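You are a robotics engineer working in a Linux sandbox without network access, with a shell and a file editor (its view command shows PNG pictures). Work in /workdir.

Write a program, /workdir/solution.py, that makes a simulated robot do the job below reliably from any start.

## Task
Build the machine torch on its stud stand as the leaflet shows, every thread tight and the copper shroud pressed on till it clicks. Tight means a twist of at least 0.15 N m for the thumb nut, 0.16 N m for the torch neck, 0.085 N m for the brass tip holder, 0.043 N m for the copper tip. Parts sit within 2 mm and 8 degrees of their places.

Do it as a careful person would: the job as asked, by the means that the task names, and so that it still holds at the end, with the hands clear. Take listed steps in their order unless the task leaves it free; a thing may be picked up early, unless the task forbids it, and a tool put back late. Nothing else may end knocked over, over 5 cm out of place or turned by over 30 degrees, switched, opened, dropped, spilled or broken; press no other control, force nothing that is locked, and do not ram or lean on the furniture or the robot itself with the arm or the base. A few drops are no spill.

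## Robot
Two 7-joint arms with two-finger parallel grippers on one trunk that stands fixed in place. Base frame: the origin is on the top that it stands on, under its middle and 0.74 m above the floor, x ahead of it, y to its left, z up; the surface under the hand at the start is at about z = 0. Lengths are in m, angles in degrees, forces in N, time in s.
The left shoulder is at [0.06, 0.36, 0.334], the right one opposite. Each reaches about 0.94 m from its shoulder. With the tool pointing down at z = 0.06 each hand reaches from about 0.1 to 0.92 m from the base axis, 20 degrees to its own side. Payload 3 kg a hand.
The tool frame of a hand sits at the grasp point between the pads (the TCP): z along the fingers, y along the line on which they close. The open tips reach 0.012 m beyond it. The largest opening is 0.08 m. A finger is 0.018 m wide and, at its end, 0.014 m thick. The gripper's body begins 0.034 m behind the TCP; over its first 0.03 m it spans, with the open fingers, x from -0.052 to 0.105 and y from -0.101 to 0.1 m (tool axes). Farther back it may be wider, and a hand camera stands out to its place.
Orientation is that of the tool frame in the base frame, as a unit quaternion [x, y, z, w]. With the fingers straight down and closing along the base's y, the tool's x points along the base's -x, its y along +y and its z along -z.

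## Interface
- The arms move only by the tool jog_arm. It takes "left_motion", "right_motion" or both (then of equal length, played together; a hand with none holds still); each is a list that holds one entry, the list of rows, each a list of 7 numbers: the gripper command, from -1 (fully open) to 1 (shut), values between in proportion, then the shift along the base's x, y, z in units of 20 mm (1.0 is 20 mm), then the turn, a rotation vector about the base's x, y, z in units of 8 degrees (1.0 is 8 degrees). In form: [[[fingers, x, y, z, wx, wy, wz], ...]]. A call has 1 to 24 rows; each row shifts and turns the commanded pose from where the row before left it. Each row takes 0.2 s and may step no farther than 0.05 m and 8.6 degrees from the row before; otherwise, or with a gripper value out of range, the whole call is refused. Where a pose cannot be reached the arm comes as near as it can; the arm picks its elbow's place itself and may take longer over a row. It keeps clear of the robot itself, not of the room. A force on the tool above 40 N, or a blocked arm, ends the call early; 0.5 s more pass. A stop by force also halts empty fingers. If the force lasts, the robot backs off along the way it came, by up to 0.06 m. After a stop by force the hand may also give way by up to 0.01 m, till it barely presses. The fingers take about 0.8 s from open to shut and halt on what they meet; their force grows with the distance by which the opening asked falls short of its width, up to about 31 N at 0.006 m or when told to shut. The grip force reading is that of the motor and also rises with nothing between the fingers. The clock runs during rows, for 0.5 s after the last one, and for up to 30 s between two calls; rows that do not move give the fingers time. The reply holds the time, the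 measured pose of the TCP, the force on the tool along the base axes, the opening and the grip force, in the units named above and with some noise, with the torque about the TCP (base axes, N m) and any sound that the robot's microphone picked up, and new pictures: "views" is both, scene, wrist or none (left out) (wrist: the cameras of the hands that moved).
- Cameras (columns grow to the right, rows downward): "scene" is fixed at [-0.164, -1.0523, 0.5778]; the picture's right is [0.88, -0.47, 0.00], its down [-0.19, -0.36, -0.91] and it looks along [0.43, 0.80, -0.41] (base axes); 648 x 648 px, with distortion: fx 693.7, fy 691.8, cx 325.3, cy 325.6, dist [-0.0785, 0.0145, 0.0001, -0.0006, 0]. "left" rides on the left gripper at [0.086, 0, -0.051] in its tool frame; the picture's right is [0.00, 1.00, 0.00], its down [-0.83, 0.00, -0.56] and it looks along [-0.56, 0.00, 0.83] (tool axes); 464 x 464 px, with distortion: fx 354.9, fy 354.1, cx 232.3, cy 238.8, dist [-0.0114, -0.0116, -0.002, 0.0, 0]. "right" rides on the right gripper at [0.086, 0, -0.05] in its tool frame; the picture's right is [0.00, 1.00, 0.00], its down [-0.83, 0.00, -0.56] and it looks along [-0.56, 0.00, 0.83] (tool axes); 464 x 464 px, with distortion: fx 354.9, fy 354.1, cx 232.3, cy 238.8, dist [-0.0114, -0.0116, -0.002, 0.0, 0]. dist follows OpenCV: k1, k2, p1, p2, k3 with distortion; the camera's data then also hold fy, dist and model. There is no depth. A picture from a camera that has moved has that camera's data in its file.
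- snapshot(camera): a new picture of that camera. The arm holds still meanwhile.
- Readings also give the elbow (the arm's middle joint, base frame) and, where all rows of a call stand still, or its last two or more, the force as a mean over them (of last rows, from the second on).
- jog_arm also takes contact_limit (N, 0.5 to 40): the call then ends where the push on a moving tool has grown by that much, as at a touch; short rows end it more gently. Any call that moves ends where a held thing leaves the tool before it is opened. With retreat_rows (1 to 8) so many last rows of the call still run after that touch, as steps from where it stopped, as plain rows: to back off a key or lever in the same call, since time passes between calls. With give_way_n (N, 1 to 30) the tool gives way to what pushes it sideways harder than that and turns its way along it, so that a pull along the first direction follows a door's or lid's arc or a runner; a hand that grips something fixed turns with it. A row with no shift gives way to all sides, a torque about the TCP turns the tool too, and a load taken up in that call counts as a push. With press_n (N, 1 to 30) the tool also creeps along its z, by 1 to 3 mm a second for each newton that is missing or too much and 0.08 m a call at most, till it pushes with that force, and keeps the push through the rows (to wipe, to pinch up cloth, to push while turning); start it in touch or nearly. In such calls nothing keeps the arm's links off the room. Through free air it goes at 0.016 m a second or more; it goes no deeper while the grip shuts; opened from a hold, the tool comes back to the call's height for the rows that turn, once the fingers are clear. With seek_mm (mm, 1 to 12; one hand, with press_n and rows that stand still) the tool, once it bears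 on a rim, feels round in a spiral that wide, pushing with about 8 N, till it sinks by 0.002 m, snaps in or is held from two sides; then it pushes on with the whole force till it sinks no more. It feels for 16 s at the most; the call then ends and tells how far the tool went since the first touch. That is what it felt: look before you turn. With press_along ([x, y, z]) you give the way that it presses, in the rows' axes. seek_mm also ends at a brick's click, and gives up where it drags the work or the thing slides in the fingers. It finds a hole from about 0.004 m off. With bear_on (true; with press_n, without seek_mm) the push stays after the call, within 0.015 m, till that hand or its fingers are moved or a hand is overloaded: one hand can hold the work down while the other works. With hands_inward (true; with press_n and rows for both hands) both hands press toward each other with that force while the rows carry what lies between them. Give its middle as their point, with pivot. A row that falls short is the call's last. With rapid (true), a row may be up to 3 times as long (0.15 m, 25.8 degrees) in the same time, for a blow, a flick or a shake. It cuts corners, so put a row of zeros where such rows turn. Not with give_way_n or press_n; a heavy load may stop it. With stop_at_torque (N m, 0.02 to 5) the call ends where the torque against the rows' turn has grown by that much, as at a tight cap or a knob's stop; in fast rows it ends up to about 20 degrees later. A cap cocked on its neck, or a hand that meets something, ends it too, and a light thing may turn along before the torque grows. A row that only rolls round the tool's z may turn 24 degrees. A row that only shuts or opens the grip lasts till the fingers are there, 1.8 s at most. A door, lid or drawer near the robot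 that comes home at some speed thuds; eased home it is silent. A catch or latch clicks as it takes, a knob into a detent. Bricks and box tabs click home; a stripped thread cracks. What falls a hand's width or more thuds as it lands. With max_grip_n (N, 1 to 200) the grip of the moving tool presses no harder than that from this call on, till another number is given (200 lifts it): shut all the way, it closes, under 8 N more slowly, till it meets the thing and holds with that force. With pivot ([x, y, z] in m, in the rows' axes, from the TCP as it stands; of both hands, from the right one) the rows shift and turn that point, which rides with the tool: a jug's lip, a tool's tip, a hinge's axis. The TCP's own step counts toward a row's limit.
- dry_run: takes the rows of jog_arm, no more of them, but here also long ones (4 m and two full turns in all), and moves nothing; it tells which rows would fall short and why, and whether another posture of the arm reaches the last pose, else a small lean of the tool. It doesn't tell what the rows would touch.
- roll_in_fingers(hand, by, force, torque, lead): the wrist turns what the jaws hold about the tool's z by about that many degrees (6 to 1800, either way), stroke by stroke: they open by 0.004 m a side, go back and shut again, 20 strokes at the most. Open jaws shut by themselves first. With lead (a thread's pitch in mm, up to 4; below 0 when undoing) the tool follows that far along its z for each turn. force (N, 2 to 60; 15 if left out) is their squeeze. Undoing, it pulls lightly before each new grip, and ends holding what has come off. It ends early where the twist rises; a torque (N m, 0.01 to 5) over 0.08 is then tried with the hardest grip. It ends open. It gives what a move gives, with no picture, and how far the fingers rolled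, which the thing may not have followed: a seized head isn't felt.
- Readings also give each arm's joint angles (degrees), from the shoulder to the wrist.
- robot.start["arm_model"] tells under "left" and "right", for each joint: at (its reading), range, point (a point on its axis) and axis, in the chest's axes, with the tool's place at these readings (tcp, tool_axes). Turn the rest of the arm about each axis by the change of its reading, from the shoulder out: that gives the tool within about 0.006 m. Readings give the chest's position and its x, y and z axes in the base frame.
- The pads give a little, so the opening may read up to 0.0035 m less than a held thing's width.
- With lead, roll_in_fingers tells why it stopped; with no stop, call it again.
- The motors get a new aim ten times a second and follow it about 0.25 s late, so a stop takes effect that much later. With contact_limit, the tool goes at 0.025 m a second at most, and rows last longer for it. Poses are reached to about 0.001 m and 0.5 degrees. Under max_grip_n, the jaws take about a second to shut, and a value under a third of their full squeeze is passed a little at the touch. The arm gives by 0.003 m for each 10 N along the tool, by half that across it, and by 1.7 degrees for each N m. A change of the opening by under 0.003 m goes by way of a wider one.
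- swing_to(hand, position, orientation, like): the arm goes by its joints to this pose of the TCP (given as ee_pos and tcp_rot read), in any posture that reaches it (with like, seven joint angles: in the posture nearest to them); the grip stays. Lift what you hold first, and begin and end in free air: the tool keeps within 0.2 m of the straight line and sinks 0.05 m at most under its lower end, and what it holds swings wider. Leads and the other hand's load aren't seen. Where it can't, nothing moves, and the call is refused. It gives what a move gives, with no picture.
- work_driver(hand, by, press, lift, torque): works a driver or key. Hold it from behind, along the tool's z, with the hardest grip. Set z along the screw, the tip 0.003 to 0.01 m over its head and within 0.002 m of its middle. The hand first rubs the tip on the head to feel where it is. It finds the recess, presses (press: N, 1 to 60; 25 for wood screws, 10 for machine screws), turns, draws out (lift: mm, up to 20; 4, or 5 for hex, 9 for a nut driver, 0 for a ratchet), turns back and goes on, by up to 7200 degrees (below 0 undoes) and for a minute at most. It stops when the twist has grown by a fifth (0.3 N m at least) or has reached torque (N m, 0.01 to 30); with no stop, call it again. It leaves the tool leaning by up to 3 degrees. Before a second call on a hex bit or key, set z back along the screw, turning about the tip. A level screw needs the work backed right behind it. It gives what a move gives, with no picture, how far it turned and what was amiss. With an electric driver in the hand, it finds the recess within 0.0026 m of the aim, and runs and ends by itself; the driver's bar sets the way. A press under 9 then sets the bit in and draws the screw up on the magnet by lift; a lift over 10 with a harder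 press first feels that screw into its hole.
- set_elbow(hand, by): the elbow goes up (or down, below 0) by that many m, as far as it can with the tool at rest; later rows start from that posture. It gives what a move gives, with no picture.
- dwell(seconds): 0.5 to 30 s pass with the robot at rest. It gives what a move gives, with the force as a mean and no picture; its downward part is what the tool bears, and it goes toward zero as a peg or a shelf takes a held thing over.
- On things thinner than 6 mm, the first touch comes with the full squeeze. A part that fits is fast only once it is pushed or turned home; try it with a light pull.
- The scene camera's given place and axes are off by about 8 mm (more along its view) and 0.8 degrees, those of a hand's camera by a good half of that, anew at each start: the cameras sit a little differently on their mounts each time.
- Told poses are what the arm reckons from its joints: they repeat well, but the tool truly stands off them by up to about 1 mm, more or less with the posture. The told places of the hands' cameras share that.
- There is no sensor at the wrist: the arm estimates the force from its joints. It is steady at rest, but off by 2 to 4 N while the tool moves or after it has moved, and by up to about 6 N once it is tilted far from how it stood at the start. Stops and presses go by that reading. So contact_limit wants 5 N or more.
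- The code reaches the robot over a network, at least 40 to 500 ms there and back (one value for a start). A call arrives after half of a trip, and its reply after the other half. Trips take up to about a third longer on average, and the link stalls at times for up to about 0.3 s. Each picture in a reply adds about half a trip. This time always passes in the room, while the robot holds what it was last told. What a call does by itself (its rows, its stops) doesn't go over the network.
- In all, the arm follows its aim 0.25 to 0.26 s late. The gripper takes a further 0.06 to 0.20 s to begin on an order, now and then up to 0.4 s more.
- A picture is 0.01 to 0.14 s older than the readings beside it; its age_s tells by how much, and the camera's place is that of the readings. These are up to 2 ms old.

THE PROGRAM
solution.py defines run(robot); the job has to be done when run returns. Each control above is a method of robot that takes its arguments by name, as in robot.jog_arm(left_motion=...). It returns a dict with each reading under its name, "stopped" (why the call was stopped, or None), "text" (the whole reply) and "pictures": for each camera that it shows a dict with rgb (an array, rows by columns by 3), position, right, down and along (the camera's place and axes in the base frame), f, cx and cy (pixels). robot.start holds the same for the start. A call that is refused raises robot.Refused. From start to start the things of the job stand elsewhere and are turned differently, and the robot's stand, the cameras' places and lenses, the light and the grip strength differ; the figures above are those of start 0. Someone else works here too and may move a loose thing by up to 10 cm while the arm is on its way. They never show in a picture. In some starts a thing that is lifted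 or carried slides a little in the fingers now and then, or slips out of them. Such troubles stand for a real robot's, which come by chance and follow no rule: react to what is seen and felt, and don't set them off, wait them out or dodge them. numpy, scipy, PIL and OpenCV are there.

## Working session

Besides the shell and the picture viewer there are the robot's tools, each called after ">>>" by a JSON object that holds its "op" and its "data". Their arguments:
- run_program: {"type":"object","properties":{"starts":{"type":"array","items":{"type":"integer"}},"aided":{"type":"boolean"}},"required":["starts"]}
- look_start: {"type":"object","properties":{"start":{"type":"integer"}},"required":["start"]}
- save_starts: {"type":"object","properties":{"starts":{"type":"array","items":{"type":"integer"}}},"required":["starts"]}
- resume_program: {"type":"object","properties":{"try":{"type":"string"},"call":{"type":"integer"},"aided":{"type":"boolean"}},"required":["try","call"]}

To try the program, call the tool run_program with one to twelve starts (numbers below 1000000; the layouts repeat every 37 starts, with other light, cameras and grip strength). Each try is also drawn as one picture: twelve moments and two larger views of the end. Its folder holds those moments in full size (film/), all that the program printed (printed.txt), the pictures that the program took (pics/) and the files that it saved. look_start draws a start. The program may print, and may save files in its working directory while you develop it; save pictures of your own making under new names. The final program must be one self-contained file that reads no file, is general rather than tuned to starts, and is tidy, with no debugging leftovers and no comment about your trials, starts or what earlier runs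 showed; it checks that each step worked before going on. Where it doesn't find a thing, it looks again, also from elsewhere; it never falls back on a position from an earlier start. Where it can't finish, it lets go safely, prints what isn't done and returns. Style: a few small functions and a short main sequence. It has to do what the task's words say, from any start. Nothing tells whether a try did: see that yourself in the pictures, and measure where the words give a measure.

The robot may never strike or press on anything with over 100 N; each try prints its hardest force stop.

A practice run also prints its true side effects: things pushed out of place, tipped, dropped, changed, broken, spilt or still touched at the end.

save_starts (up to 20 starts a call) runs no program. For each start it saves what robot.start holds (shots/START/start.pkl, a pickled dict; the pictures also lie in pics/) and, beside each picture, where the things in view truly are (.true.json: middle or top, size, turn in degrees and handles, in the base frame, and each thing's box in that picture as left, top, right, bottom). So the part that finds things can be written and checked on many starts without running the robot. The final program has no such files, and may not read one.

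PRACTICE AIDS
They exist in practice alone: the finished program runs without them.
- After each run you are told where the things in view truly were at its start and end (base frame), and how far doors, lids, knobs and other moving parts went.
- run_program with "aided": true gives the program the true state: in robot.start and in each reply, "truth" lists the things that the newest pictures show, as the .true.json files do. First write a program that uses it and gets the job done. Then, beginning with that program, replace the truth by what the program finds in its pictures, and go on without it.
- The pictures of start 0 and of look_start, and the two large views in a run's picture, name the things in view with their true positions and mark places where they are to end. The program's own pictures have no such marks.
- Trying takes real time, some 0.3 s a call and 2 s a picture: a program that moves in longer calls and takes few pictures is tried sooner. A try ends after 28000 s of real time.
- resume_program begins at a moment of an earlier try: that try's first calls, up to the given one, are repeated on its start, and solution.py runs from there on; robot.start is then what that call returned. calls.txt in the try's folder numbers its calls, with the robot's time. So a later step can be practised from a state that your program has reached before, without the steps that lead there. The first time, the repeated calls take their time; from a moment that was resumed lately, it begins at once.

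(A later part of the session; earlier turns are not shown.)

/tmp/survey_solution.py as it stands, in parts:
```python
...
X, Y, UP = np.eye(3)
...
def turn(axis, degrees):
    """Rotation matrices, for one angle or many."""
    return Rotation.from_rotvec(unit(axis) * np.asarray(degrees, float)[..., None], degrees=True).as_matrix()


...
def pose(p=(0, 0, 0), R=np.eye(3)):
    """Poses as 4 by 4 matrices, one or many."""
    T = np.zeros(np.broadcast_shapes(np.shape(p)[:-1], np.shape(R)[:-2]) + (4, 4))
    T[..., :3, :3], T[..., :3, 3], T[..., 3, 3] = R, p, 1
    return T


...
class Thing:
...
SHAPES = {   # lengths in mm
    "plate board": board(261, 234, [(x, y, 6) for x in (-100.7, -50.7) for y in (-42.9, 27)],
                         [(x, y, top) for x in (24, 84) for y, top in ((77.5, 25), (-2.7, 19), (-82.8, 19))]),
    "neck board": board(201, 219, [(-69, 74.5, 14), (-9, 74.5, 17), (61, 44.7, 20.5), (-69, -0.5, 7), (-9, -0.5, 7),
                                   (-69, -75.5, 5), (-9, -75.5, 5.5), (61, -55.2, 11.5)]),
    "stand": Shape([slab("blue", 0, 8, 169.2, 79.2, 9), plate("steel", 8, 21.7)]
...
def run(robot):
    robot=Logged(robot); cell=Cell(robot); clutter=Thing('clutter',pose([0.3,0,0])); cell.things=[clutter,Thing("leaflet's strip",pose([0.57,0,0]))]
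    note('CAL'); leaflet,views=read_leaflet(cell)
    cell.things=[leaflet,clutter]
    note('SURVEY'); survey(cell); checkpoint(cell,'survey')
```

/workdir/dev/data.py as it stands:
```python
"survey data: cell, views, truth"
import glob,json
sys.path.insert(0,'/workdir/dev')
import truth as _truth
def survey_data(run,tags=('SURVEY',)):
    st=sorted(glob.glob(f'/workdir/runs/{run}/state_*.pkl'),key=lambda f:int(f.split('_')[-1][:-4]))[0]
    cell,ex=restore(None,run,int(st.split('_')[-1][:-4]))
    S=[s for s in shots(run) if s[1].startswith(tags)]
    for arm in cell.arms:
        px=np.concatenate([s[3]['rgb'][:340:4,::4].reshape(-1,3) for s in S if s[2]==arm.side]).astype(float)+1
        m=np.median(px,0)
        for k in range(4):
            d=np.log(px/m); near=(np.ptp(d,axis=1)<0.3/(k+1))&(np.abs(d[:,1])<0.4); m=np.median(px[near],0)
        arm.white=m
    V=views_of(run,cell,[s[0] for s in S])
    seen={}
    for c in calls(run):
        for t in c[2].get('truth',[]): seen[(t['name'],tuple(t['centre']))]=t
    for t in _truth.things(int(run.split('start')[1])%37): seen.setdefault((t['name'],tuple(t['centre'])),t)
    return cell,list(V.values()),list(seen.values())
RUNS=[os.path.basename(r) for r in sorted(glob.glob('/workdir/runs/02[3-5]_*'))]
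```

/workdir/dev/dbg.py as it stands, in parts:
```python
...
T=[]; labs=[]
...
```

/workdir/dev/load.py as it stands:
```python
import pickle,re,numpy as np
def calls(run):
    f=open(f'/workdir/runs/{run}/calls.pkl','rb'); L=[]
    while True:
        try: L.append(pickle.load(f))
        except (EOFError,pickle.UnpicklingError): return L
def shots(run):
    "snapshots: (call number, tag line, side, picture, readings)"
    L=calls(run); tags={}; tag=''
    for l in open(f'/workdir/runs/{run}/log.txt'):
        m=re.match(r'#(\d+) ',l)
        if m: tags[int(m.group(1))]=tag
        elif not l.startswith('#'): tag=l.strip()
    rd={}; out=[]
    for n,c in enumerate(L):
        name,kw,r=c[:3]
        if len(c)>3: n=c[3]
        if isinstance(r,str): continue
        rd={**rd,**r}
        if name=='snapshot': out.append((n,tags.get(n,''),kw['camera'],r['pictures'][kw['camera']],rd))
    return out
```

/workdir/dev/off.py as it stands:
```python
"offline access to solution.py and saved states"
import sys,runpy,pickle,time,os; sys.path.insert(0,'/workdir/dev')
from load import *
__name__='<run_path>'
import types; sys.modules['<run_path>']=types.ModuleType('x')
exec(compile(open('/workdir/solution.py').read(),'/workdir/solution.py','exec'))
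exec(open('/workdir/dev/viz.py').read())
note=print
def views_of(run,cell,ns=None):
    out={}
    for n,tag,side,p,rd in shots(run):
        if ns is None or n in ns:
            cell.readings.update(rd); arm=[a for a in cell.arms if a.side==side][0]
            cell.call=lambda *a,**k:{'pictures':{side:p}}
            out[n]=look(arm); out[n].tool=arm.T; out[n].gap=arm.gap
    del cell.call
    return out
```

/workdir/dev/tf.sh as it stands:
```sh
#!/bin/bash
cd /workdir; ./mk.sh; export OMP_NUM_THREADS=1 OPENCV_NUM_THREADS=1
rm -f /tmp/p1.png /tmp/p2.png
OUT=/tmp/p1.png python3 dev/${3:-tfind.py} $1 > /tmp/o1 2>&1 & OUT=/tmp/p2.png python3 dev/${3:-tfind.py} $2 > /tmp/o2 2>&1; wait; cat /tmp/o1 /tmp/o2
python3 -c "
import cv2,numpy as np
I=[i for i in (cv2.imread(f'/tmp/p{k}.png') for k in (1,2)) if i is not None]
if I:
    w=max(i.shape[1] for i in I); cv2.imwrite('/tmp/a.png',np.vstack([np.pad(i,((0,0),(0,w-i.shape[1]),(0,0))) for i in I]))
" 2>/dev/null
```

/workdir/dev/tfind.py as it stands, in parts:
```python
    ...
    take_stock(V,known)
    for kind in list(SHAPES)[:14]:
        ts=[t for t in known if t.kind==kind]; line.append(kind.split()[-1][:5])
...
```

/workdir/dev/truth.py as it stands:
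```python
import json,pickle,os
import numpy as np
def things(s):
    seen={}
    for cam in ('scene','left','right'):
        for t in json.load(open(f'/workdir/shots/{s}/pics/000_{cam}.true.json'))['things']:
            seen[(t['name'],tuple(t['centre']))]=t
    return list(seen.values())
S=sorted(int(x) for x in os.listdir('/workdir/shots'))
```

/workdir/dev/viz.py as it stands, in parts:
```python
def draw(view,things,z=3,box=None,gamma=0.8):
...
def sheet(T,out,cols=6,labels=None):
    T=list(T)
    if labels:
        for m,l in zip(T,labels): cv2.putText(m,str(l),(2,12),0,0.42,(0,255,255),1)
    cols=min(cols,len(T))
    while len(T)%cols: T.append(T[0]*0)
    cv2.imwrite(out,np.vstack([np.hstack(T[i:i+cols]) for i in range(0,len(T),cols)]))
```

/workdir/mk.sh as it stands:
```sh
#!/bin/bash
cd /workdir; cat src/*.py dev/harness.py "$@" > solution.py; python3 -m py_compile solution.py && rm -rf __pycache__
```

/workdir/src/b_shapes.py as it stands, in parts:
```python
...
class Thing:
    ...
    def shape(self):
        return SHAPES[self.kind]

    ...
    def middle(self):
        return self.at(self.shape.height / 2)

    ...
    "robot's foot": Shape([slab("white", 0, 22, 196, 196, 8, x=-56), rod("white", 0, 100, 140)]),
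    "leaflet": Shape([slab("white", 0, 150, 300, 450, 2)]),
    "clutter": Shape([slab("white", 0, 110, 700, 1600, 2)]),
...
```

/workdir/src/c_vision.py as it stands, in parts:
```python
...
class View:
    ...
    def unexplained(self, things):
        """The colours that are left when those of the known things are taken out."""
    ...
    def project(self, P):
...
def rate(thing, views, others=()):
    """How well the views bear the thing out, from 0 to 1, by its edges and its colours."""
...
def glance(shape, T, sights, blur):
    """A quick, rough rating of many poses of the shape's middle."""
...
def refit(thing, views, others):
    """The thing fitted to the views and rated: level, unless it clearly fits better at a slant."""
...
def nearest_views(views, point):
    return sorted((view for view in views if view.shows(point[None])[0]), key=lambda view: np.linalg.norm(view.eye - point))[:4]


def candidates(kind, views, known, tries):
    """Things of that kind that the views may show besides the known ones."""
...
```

```bash
cd /workdir && mkdir -p known && python3 - <<'E'
s=open('dev/tfind.py').read()
s=s.replace("    for kind in list(SHAPES)[:14]:","    pickle.dump(([(t.kind,t.T,t.score) for t in known],TR),open(f'/workdir/known/{run.split(\"start\")[1]}.pkl','wb'))\n    for kind in list(SHAPES)[:14]:",1)
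open('dev/tfind.py','w').write(s)
E
time timeout 570 dev/tf.sh 0,1,2,3,4,5,6,7,8,9,10,11,12,13,14,15,16,17 18,19,20,21,22,23,24,25,26,27,29,30,31,32,33,34,35,36
```

```text
0 20s board 56 board 55 stand 61 plate 68 plate 56 [28] housi 78 shrou 65 neck 55 ring 81 sprin 70 68 65 49 [38] tip 81 holde 62 [29] nut 57 54 [47] diffu 79 [42]
1 21s board 52 board 66 stand 73 plate 73 plate 75 housi 80 shrou 82 neck 51 ring 85 sprin 73 71 71 65 [40] tip 71 holde 76 [32] nut 65 55 [43] diffu 60 [36]
10 22s board 53 board 61 stand 61 plate 72 plate 69 housi 82 shrou 69 neck 53 ring 67 sprin 77 74 69 58 [35] tip 66 holde 66 [30] nut 55 46 [34] diffu 71 [40]
11 21s board 51 board 55 stand 72 plate 74 plate 66 [26] housi 78 shrou 74 neck 70 ring 82 sprin 75 75 70 60 [45] tip 72 holde 73 [32] nut 63 52 !!d=120 t47/0 [50] diffu 72 [53]
2 22s board 38 board 55 stand 54 plate 68 plate 54 [31] housi 60 shrou 67 [27] neck 54 ring 65 sprin 71 69 47 45 [38] tip 62 holde 60 nut 61 44 [39] diffu 69 [38]
3 27s board 47 board 52 stand 60 plate 80 plate 75 housi 77 shrou 75 [27] neck 67 ring 77 sprin 74 63 61 56 [48] tip 59 holde 77 [29] nut 74 53 [44] diffu 67 [45]
4 20s board 36 board 63 stand 62 plate 68 plate 54 housi 76 [37] shrou 73 neck 66 ring 72 sprin 70 66 51 51 [37] tip 78 holde 72 [28] nut 48 45 [45] diffu 69 [55]
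5 18s board 28 !!d=1 t0/0 board 61 stand 56 plate 59 plate 56 housi 61 shrou 70 [27] neck 50 ring 62 sprin 62 52 47 39 [31] tip 75 holde 57 !!d=1 t180/0 [28] nut 46 39 [32] diffu 45 [34]
6 23s board 31 board 59 stand 49 plate 57 plate 55 [26] housi 75 shrou 59 neck 76 ring 64 sprin 60 56 56 55 [37] tip 65 holde 71 [28] nut 48 39 [47] diffu 86 [36]
7 19s board 38 board 54 stand 69 plate 65 plate 74 housi 76 shrou 74 [26] neck 70 ring 81 sprin 71 66 63 61 [39] tip 74 holde 73 [28] nut 53 50 [38] diffu 65 [31]
8 20s board 55 board 54 stand 56 plate 66 plate 47 housi 57 shrou 76 [33] neck 58 ring 78 sprin 60 51 50 48 [46] tip 72 holde 82 [29] nut 68 52 [37] diffu 53 [33]
9 19s board 54 board 52 stand 60 plate 68 plate 68 [29] housi 75 shrou 69 [33] neck 68 ring 83 sprin 77 65 63 61 [40] tip 66 holde 62 [31] nut 53 !!d=192 t90/0 51 [48] diffu 68 [56]
12 18s board 59 board 72 stand 67 plate 78 plate 66 housi 71 shrou 72 [30] neck 55 ring 72 sprin 78 73 66 59 [51] tip 66 holde 78 [26] nut 78 52 [40] diffu 65 [37]
13 20s board 44 board 56 stand 55 plate 62 plate 58 housi 70 shrou 61 [30] neck 66 ring 66 sprin 55 54 48 45 [43] tip 67 holde 66 nut 77 49 [31] diffu 74 [31]
14 18s board 40 board 64 stand 69 plate 74 plate 74 housi 85 shrou 68 neck 58 ring 67 sprin 74 69 64 54 [51] tip 72 holde 70 [26] nut 73 54 [42] diffu 60 [36]
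16 19s board 52 board 49 stand 64 plate 73 plate 63 [27] housi 66 shrou 79 neck 69 ring 68 sprin 74 72 71 48 [38] tip 70 holde 69 [34] nut 57 51 [39] diffu 68 [37]
17 20s board 53 board 57 stand 68 plate 75 plate 70 housi 69 shrou 77 [26] neck 76 ring 80 sprin 68 58 57 55 [51] tip 72 holde 74 nut 54 45 [45] diffu 82 [37]
15 20s board 37 board 48 stand 66 plate 69 plate 65 [28] housi 75 shrou 71 neck 59 ring !!MISSING1 sprin 67 58 58 57 [46] tip 67 holde 81 [41] nut 65 64 [45] diffu 71 [51]
19 21s board 41 board 67 stand 67 plate 71 plate 66 [26] housi 69 shrou 74 neck 70 ring 77 sprin 65 62 60 51 [46] tip 75 holde 80 nut 77 38 !!d=5 t38/0 [40] diffu 57 [35]
20 21s board 57 board 60 stand 68 plate 78 plate 65 housi 84 [29] shrou 75 neck 47 ring 80 sprin 74 64 62 56 tip 78 holde 40 [32] nut 60 49 [38] diffu 60 [43]
21 22s board 40 board 54 stand 72 plate 70 plate 60 housi 81 shrou 80 [27] neck 71 ring 76 sprin 57 55 54 53 [48] tip 80 holde 79 [30] nut 67 53 [44] diffu 77 [37]
23 23s board !!MISSING1 board 68 stand 72 plate 74 plate 51 [27] housi 81 [41] shrou 78 neck 72 ring 76 sprin 70 64 39 34 !!d=7 t40/0 [49] tip 82 holde 77 [36] nut 68 60 [43] diffu 77 [42]
26 20s board 36 board 49 stand 63 plate 61 plate 74 [30] housi 61 shrou 76 neck 70 ring 85 sprin 72 70 65 56 [49] tip 77 holde 83 nut 69 56 [48] diffu 79 [33]
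27 25s board 38 board 58 stand 58 plate 80 plate 41 housi 76 shrou 77 neck 75 ring 76 sprin 60 58 52 52 [34] tip 61 holde 70 [29] nut 77 54 [43] diffu 64 [33]
29 20s board 42 board 67 stand 73 plate 78 plate 72 housi 79 shrou 80 [28] neck 78 ring 85 sprin 70 63 61 58 [55] tip 80 holde 76 [27] nut 68 51 [37] diffu 68 [35]
18 19s board 25 !!d=1 t0/0 board 50 stand 50 plate 62 plate 57 housi 83 [32] shrou 71 [27] neck 68 ring 75 sprin 67 66 61 53 [51] tip 56 holde 68 [31] nut 50 50 [37] diffu 66 [38]
22 20s board 45 board 72 stand 71 plate 75 plate 62 [29] housi 74 shrou 73 [36] neck 60 ring 78 sprin 70 62 61 61 [45] tip 79 holde 78 [30] nut 53 51 [56] diffu 91 [35]
24 22s board 41 [27] board 66 stand 72 plate 72 plate 67 [27] housi 77 shrou 89 [31] neck 80 ring 85 sprin 72 68 67 59 [34] tip 83 holde 81 [28] nut 61 56 [46] diffu 84 [31]
25 23s board 56 board 70 stand 61 plate 82 plate 71 housi 75 shrou 79 neck 82 ring 81 sprin 70 56 56 54 [57] tip 69 holde 71 [27] nut 57 40 [46] diffu 89 [37]
30 23s board 60 board 46 stand 57 plate 71 plate 52 [26] housi 67 shrou 52 neck 71 ring 69 sprin 72 67 63 57 [38] tip 68 holde 65 [36] nut 54 53 [37] diffu 60 [40]
31 21s board 46 board 63 stand 71 plate 78 plate 64 housi 67 shrou 77 [34] neck 63 ring 69 sprin 70 64 61 56 [54] tip 61 holde 80 nut 51 50 [38] diffu 76 [48]
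32 20s board 41 board 63 stand 72 plate 81 plate 70 [33] housi 76 shrou 81 neck 63 ring 80 sprin 77 75 72 70 [52] tip 82 holde 73 [38] nut 76 55 [38] diffu 73 [35]
33 18s board 41 board 67 stand 65 plate 74 plate 76 housi 81 [30] shrou 69 neck 68 ring 76 sprin 74 68 67 57 [45] tip 71 holde 78 [42] nut 54 52 [47] diffu 74 [37]
34 21s board 37 board 63 stand 61 plate 72 plate 62 housi 68 shrou 55 neck 52 ring 72 sprin 69 62 52 51 [43] tip 59 holde 55 [27] nut 47 34 !!d=326 t68/33 [42] diffu 59 [54]
35 22s board 48 board 60 stand 68 plate 77 plate 52 [30] housi 72 [42] shrou 79 neck 52 ring 73 sprin 70 66 65 63 [35] tip 68 holde 79 [33] nut 75 51 [39] diffu 63 [36]
36 21s board 50 board 70 stand 66 plate 67 plate 67 housi 64 shrou 68 neck 78 ring 60 sprin 68 58 50 50 [37] tip 83 holde 70 [33] nut 55 50 [42] diffu 62 [26]
real	6m27.621s
user	12m31.449s
sys	0m1.652s
```

View /workdir/start0/pics/000_scene.png

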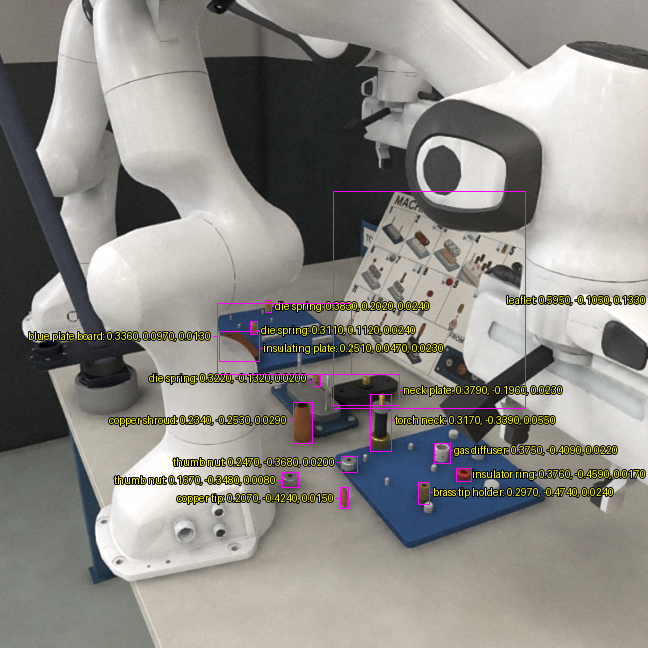

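View /tmp/a.png

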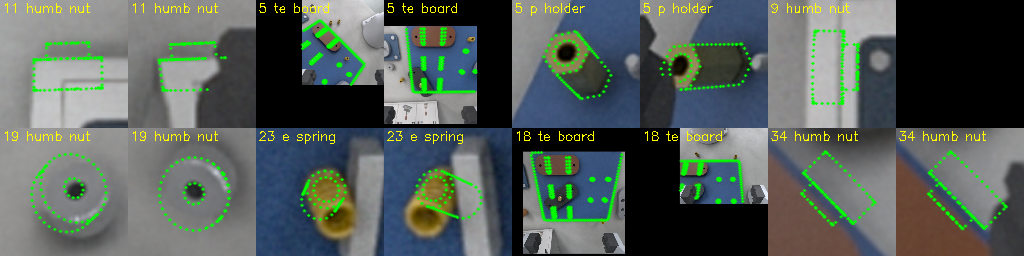

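```bash
cd /workdir && cat dev/dbg.py dev/cons.py dev/cover.py; python3 - <<'E'
import pickle,numpy as np
np.set_printoptions(precision=3,suppress=True)
for s in (9,11,34,19,23,15):
    K,TR=pickle.load(open(f'known/{s}.pkl','rb'))
    print(s,[(t['centre'],t['tilt']) for t in TR if 'nut' in t['name']])
    print('  ',[(T[:3,3],T[:3,2],round(sc,2)) for k,T,sc in K if 'nut' in k])
E
```

```text
exec(open('/workdir/dev/off.py').read()); exec(open('/workdir/dev/data.py').read())
T=[]; labs=[]
def note(*a): pass
for arg in sys.argv[1].split(','):
    st,kind=arg.split(':'); kind=[k for k in SHAPES if kind.replace('_',' ') in k][0]
    cell,V,TR=survey_data([r for r in RUNS if r.endswith('start'+st)][0]); known=[cell.things[0]]+[Thing("robot's foot",pose(a.foot)) for a in cell.arms]
    if kind not in FIXTURES: take_stock(V,known)
    known=[t for t in known if t.kind!=kind and (t.kind not in SMALL_PARTS)]
    tr=[x for x in TR if x['name'].endswith(kind)]; print(st,kind,[(x['centre'],x['tilt'],x['yaw']) for x in tr])
    oc=climb
    def climb(k,spot,*a): print('  spot',spot.round(3),end=' '); return oc(k,spot,*a)
    for t in candidates(kind,V,known,5):
        print(round(t.score,2),t.middle.round(3),round(angle(t.axis,UP)))
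        for v in nearest_views(V,t.middle)[:2]: T.append(crop(v,t,128)); labs.append(f'{st} {t.score:.2f}')
    climb=oc
    c=np.array(tr[0]['centre'])
    for v in nearest_views(V,c)[:2]:
        p=v.project(c).astype(int); u=v.unexplained(known); im=np.dstack([(u&GREYS>0)*v.detail*255,(u&SHAPES[kind].hues>0)*255,v.rgb[...,1]]).astype('uint8'); h=40 if kind not in FIXTURES else 230
        T.append(cv2.resize(np.pad(im,((240,240),(240,240),(0,0)))[p[1]+240-h:p[1]+240+h,p[0]+240-h:p[0]+240+h],(128,128))); labs.append('')
    while len(T)%12: T.append(T[0]*0); labs.append('')
sheet(T,os.environ.get('OUT','/tmp/a.png'),12,labs)
exec(open('/workdir/dev/off.py').read()); exec(open('/workdir/dev/data.py').read())
def note(*a): pass
for run in [r for r in RUNS if r.split('start')[1] in sys.argv[1].split(',')]:
    cell,V,TR=survey_data(run); out={'left':[],'right':[]}; L=[]
    for a in cell.arms: print(run[9:],a.side,(a.mount[:3,3]*1000).round(1),turn_of(a.mount[:3,:3]).round(2),end='   ')
    print()
    for x in TR:
        k=[k for k in ('insulating plate','insulator ring','die spring','copper shroud','torch neck','gas diffuser') if x['name']==k]
        if not k or x['tilt']>1: continue
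        k=k[0]; c=np.array(x['centre']); t=Thing(k,pose([c[0],c[1],x['foot_top_z'][0]],turn(UP,x['yaw'])))
        for i,v in enumerate(V):
            if v.outline(t)[-1]>0.9:
                f=fit(t,[v],(20,20,0.001,0.001,0.001,20))
                if rate(f,[v])>0.5: L.append((i,(f.T[:2,3]-c[:2])*1000))
    print('   '+' '.join(f"{i}:"+str(np.median([d for j,d in L if j==i],0).round(1)).replace(' ',',').replace(',,',',') for i in range(len(V)) if any(j==i for j,_ in L)))
exec(open('/workdir/dev/off.py').read()); exec(open('/workdir/dev/data.py').read())
run=sys.argv[1]
cell,V,TR=survey_data(run)
xs=np.arange(-0.05,0.72,0.0012); ys=np.arange(0.75,-0.75,-0.0012)
P=grid(xs[::-1],ys,[0.006]).astype(np.float32)
acc=np.zeros((len(P),3)); cnt=np.zeros(len(P))
for v in V:
    xy=v.project(P); s=v.shows(P,xy); acc+=s[:,None]*sample(v.rgb,xy)/v.arm.white; cnt+=s
im=(np.clip(acc/np.maximum(cnt,1)[:,None]*0.55,0,1)**0.8*255).reshape(len(xs),len(ys),3)[:,:,::-1].astype('uint8').copy()
c=cnt.reshape(len(xs),len(ys))
im[c==1]=im[c==1]*[0.6,0.6,1]; im[c==2]=im[c==2]*[0.75,1,1]
import truth
for s in truth.S:
    for t in truth.things(s):
        if 'board' in t['name'] or 'leaflet' in t['name']: continue
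        cv2.circle(im,(int((0.75-t['centre'][1])/0.0012),int((0.72-t['centre'][0])/0.0012)),2,(0,255,0),-1)
cv2.imwrite('/tmp/a.png',im)
for v in V: print(v.arm.side,v.eye.round(2),v.T[:3,2].round(2))
9 [([0.401, -0.526, 0.008], 0), ([0.35, -0.246, 0.008], 0)]
   [(array([ 0.578, -0.445,  0.011]), array([-0.003, -1.   ,  0.   ]), np.float64(0.53)), (array([ 0.403, -0.526, -0.001]), array([-0.061, -0.055,  0.997]), np.float64(0.51))]
11 [([0.407, -0.267, 0.008], 0), ([0.402, -0.464, 0.02], 0)]
   [(array([ 0.402, -0.464,  0.012]), array([-0., -0.,  1.]), np.float64(0.63)), (array([ 0.516, -0.466,  0.003]), array([0.731, 0.034, 0.681]), np.float64(0.52))]
34 [([0.445, -0.074, 0.008], 0), ([0.408, -0.009, 0.01], 33)]
   [(array([ 0.445, -0.073,  0.   ]), array([-0., -0.,  1.]), np.float64(0.47)), (array([0.235, 0.262, 0.01 ]), array([-0.925,  0.013,  0.379]), np.float64(0.34))]
19 [([0.464, -0.204, 0.008], 0), ([0.376, -0.367, 0.02], 0)]
   [(array([ 0.376, -0.367,  0.011]), array([-0., -0.,  1.]), np.float64(0.77)), (array([ 0.472, -0.2  ,  0.004]), array([-0.555, -0.257,  0.791]), np.float64(0.38))]
23 [([0.15, -0.021, 0.011], 90), ([0.232, -0.153, 0.02], 0)]
   [(array([ 0.232, -0.153,  0.012]), array([-0., -0.,  1.]), np.float64(0.68)), (array([ 0.157, -0.019,  0.011]), array([-0.984, -0.178,  0.   ]), np.float64(0.6))]
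15 [([0.371, -0.486, 0.02], 0), ([0.329, -0.301, 0.02], 0)]
   [(array([ 0.372, -0.487,  0.011]), array([-0.,  0.,  1.]), np.float64(0.65)), (array([ 0.329, -0.301,  0.011]), array([-0.,  0.,  1.]), np.float64(0.64))]
```

```bash
cd /workdir && cat > dev/at.py <<'E'
exec(open('/workdir/dev/off.py').read()); exec(open('/workdir/dev/data.py').read())
T=[]
for arg in sys.argv[1:]:
    st,x,y=arg.split(','); cell,V,TR=survey_data([r for r in RUNS if r.endswith('start'+st)][0]); p=np.array([float(x),float(y),0.01])
    K=[Thing(*k) for k in pickle.load(open(f'/workdir/known/{st}.pkl','rb'))[0]]
    print(st,[(t['name'],t['centre'],t['size'],t['yaw']) for t in TR if 'leaf' in t['name']],K[0].T[:3,3], sorted({t['name'] for t in TR}))
    for v in (nearest_views(V,p)*2)[:2]:
        im=draw(v,[k for k in K if k.kind!="robot's foot"],1); cv2.circle(im,tuple(v.project(p).astype(int).tolist()),25,(0,0,255),1); T.append(im)
sheet(T,'/tmp/a.png',3)
E
python3 dev/at.py 9,0.578,-0.445 11,0.516,-0.466 15,0.184,-0.554
```

```text
9 [('leaflet', [0.631, -0.247, 0.133], [0.42, 0.193, 0.265], -88.0)] [ 0.608  -0.2042  0.13  ] ['blue neck board', 'blue plate board', 'brass tip holder', 'copper shroud', 'copper tip', 'die spring', 'gas diffuser', 'insulating plate', 'insulator ring', 'leaflet', 'neck plate', 'spring housing', 'thumb nut', 'torch neck']
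11 [('leaflet', [0.616, -0.265, 0.133], [0.42, 0.193, 0.265], -89.0)] [ 0.5899 -0.2277  0.13  ] ['blue neck board', 'blue plate board', 'brass tip holder', 'copper shroud', 'copper tip', 'die spring', 'gas diffuser', 'insulating plate', 'insulator ring', 'leaflet', 'neck plate', 'spring housing', 'thumb nut', 'torch neck']
15 [('leaflet', [0.615, -0.211, 0.133], [0.42, 0.193, 0.265], -87.0)] [ 0.5923 -0.1797  0.13  ] ['blue neck board', 'blue plate board', 'brass tip holder', 'copper shroud', 'copper tip', 'die spring', 'gas diffuser', 'insulating plate', 'insulator ring', 'leaflet', 'neck plate', 'spring housing', 'thumb nut', 'torch neck']
```

View /tmp/a.png

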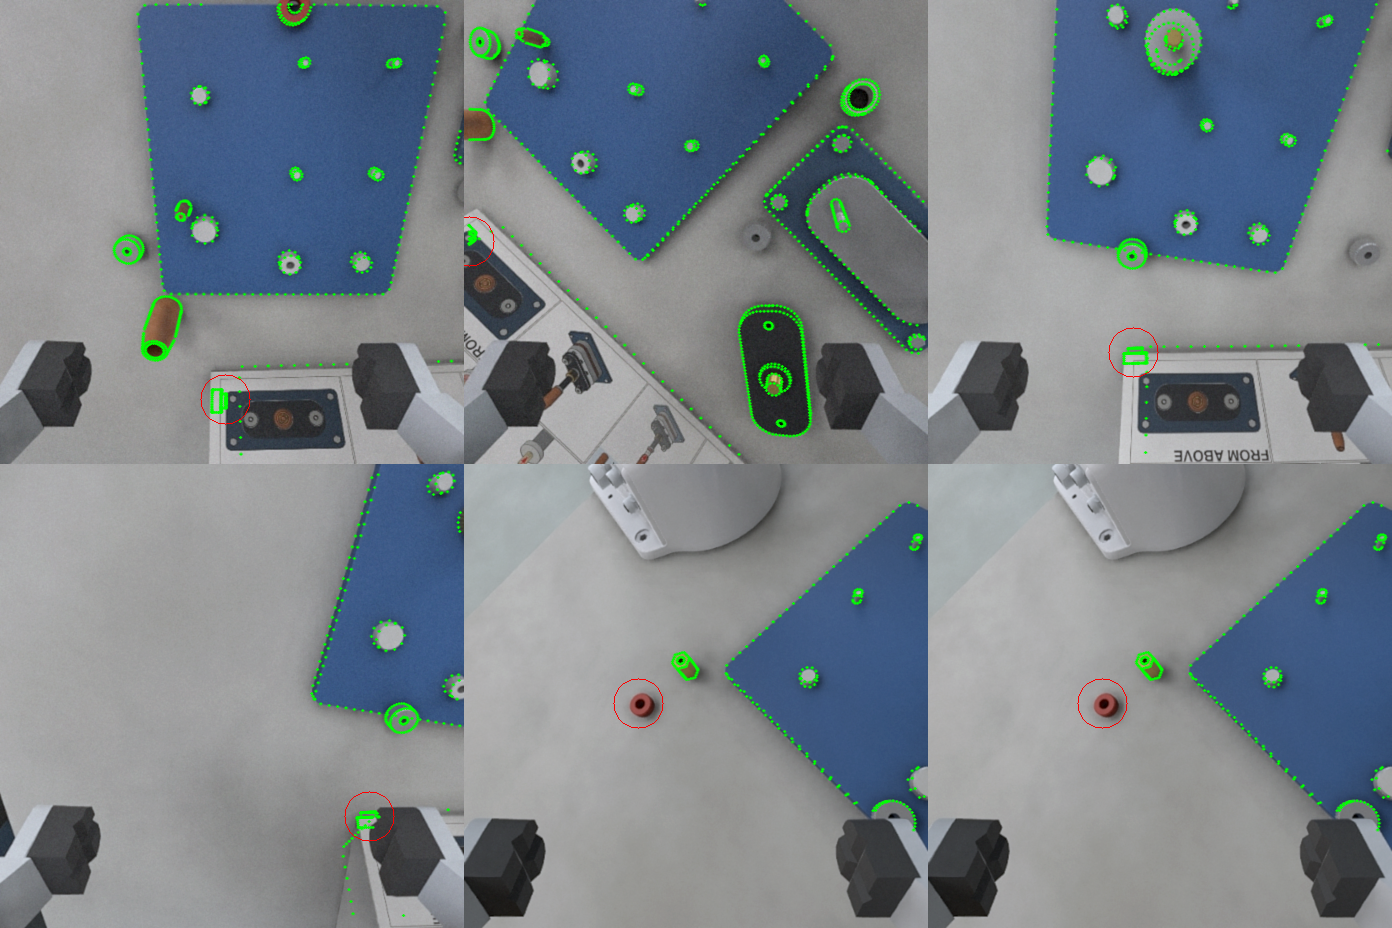

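```bash
cd /workdir && sed -i 's/"leaflet": Shape(\[slab("white", 0, 150, 300, 450, 2)\])/"leaflet": Shape([slab("white", 0, 150, 300, 540, 2)])/' src/b_shapes.py && ./mk.sh && cat > dev/dbg2.py <<'E'
exec(open('/workdir/dev/off.py').read()); exec(open('/workdir/dev/data.py').read())
def note(*a): pass
T=[]
for st in sys.argv[1].split(','):
    cell,V,TR=survey_data([r for r in RUNS if r.endswith('start'+st)][0]); known=[cell.things[0]]+[Thing("robot's foot",pose(a.foot)) for a in cell.arms]
    tr=[x for x in TR if 'plate board' in x['name']][0]; print(tr['centre'],tr['yaw'])
    known+=[Thing(*k) for k in pickle.load(open(f'/workdir/known/{st}.pkl','rb'))[0] if k[0] in('neck board','stand')]
    for a in (0,180):
        t=Thing('plate board',pose(np.array(tr['centre'])*[1,1,0],turn(UP,tr['yaw']+a))); vs=nearest_views(V,t.middle); f=refit(t,vs,known); print(len(vs),f.score,f.middle,[round(rate(f,[v],known),2) for v in vs], glance(t.shape,(f.T@pose(f.shape.middle))[None],[(v,v.unexplained(known)) for v in vs],0.002))
        if a==0: T+=[draw(v,[f],0.75) for v in (vs*2)[:4]]
    for t in candidates('plate board',V,known,3): print('  c',round(t.score,2),t.middle.round(3),np.degrees(np.arctan2(t.T[1,0],t.T[0,0])))
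sheet(T,'/tmp/a.png',4)
E
python3 dev/dbg2.py 23,18
```

```text
Traceback (most recent call last):
  File "/workdir/dev/dbg2.py", line 6, in <module>
    tr=[x for x in TR if 'plate board' in x['name']][0]; print(tr['centre'],tr['yaw'])
       ~~~~~~~~~~~~~~~~~~~~~~~~~~~~~~~~~~~~~~~~~~~~~^^^
IndexError: list index out of range
```

View /tmp/a.png

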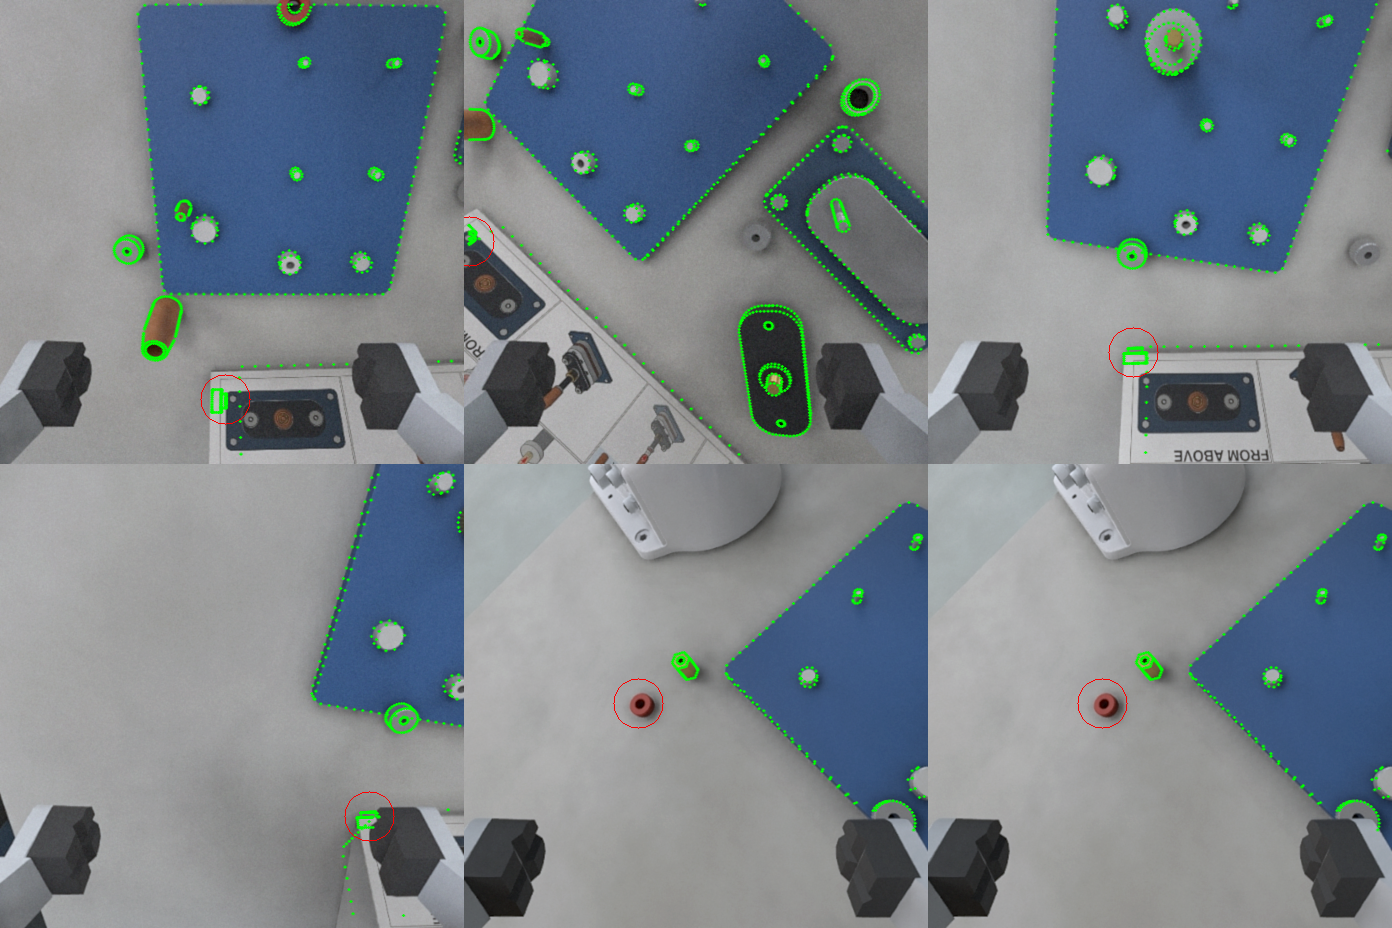

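```bash
cd /workdir && sed -i "s/tr=\[x for x in TR if 'plate board' in x\['name'\]\]\[0\]/tr=([x for x in TR if 'plate board' in x['name']]+[dict(centre=[0.345,0.459,0],yaw=-90)])[0]/" dev/dbg2.py && python3 dev/dbg2.py 23,18
```

```text
[0.345, 0.459, 0] -90
3 0.3678791519893469 [0.3446 0.4599 0.0121] [np.float64(0.22), np.float64(0.39), np.float64(0.48)] [0.3873]
3 0.21204714594583526 [0.3445 0.4599 0.0121] [np.float64(0.16), np.float64(0.17), np.float64(0.29)] [0.1867]
  c 0.21 [0.345 0.46  0.012] 89.8124574421013
  c 0.15 [0.348 0.5   0.013] -81.8740260758079
  c 0.16 [0.347 0.46  0.012] -85.8907402425107
[0.342, 0.369, 0.013] -90.0
4 0.25283876452190945 [0.3409 0.3684 0.0128] [np.float64(0.18), np.float64(0.12), np.float64(0.16), np.float64(0.55)] [0.3805]
4 0.1371202899383511 [0.3412 0.3685 0.0125] [np.float64(0.08), np.float64(0.11), np.float64(0.12), np.float64(0.24)] [0.1228]
  c 0.19 [0.327 0.382 0.012] -0.03581982007620242
  c 0.25 [0.341 0.368 0.013] -90.05232789917979
  c 0.09 [0.375 0.337 0.013] 46.606698617045105
```

View /tmp/a.png

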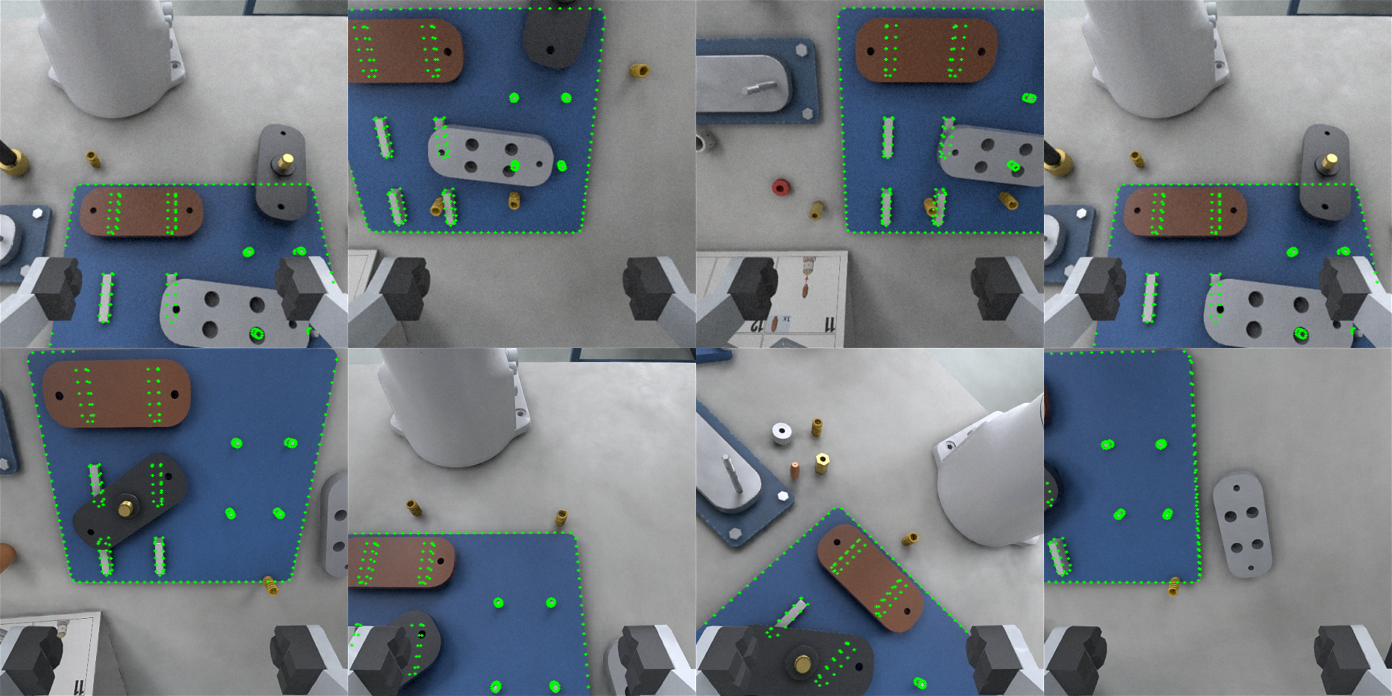

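```bash
cd /workdir && grep -h "MZ" runs/01*/log.txt | head -12; for r in 013 015 017 018 019; do echo == $r; grep -E "^   P|turned|HEIGHT|CHECK|DEPTH" runs/${r}_start24/log.txt | cut -c1-150 | tail -32 | head -60; done | head -190
```

```text
   MZ [-0.0442  0.0383 -0.1317] [0.0421 0.054  0.0172]
   MZ [ 0.0867  0.0883 -0.055 ] [0.0876 0.0261 0.0132]
   MZ [ 0.1092  0.09   -0.0517] [0.0236 0.0231 0.0134]
   MZ [-0.0675  0.04   -0.1212] [0.0192 0.0384 0.006 ]
   MZ [-0.1238 -0.215  -0.075 ] [0.0245 0.0409 0.0071]
   MZ [-0.0163 -0.085  -0.105 ] [0.0291 0.0312 0.0087]
   MZ [-0.0325  0.0713 -0.0863] [0.0315 0.0701 0.0149]
   MZ [ 0.155  -0.05   -0.0975] [0.02   0.0328 0.012 ]
   MZ [ 0.06   -0.0312 -0.0362] [0.0212 0.0209 0.0099]
== 013
CHECKPOINT tight 354
   turned -60.4 q [  -3.7   26.6   56.5  142.7  -46.4   31.6 -143.1]
   turned 10.6 q [  -5.5   27.7   58.   142.8  -48.9   31.9 -152. ]
   turned 2.1 q [  -5.7   27.9   58.2  142.7  -49.2   32.1 -153.6]
   turned 1.7 q [  -5.9   28.3   58.6  142.5  -49.3   32.8 -155.3]
   turned 2.4 q [  -6.3   28.6   58.9  142.4  -49.8   33.  -157.3]
   turned 1.9 q [  -6.6   28.8   59.1  142.4  -50.2   33.2 -158.9]
   turned 2.0 q [  -6.8   29.    59.4  142.4  -50.5   33.4 -160.7]
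   turned 20.1 q [  -9.6   31.8   62.   141.9  -54.3   35.7 -178.4]
== 015
DEPTH [ 0.1727  0.0715 -4.5578]
DEPTH [ 1.9727  0.9715 -5.0578]
   turned -118.9 q [  69.3   -1.5  -13.6  153.6   -2.2   28.9 -143.1]
   turned 119.4 q [ 59.2  -1.3  -3.4 153.9  -1.7  27.5  97.1]
HEIGHT torch neck [292.34  19.6   75.93] axis [ 0. -0.  1.] yaw 2.44 -20.6
   turned -120.0 q [  57.    -1.1   -1.2  154.    -0.8   27.4 -144.1]
   turned 119.8 q [ 48.9  -1.2   6.9 154.1  -0.1  27.1  95.5]
HEIGHT torch neck [292.81  19.79  72.01] axis [-0.0001  0.      1.    ] yaw -0.69 -25.1
   turned -119.7 q [  48.3   -1.1    7.4  154.1    0.6   27.4 -145.6]
   turned 119.4 q [ 42.1  -1.   13.7 154.2   0.8  26.6  94.8]
HEIGHT torch neck [292.83  19.57  74.11] axis [0. 0. 1.] yaw -1.86 -23.7
   turned -120.1 q [  42.1   -0.9   13.7  154.1    1.1   27.  -145.8]
   turned 119.7 q [ 37.3  -0.9  18.5 154.1   0.8  26.6  94.9]
HEIGHT torch neck [292.76  19.56  72.39] axis [0.0001 0.     1.    ] yaw 1.40 -24.4
   turned 137.4 q [ 37.4  -0.6  18.5 153.8   1.3  27.4 -43.5]
CHECKPOINT seated torch neck 405
   turned -120.5 q [ 35.7  -0.6  20.2 153.8   1.2  27.5  77.4]
HEIGHT torch neck [291.62  19.53  74.44] axis [-0. -0.  1.] yaw 3.08 -20.1
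   P 8 0.24 0.0263 [0.0, 3.0, -0.1]  []
   P 16 0.22 0.0262 [-0.7, 3.5, 0.4]  []
   P 24 0.24 0.0263 [0.0, 2.6, 1.2]  []
   P 32 0.19 0.0263 [-2.1, 2.0, -0.1]  []
   P 40 0.39 0.0262 [-0.2, 1.3, 0.3]  []
   P 48 0.42 0.0263 [-0.9, 2.4, -0.2]  []
   P 56 0.13 0.0262 [1.1, -0.5, 0.1]  []
   P 64 0.49 0.0262 [0.2, -0.6, 0.1]  []
   P 72 0.36 0.0264 [-0.1, -2.1, -0.8]  []
   P 80 0.12 0.0263 [-0.5, -1.2, -1.9]  []
   P 88 0.51 0.0262 [0.2, -1.6, -0.4]  []
   P 96 0.25 0.0264 [-2.0, -2.3, -1.4]  []
HEIGHT torch neck [290.5   19.64  72.11] axis [-0.0002 -0.0003  1.    ] yaw 2.62 50.8
CHECKPOINT done torch neck 424
== 017
== 018
== 019
CHECKPOINT hover copper shroud 647
DEPTH [-0.1963 -0.0164  0.2012]
CHECKPOINT shroud down 649
CHECKPOINT pressed 658
CHECKPOINT end 671
```

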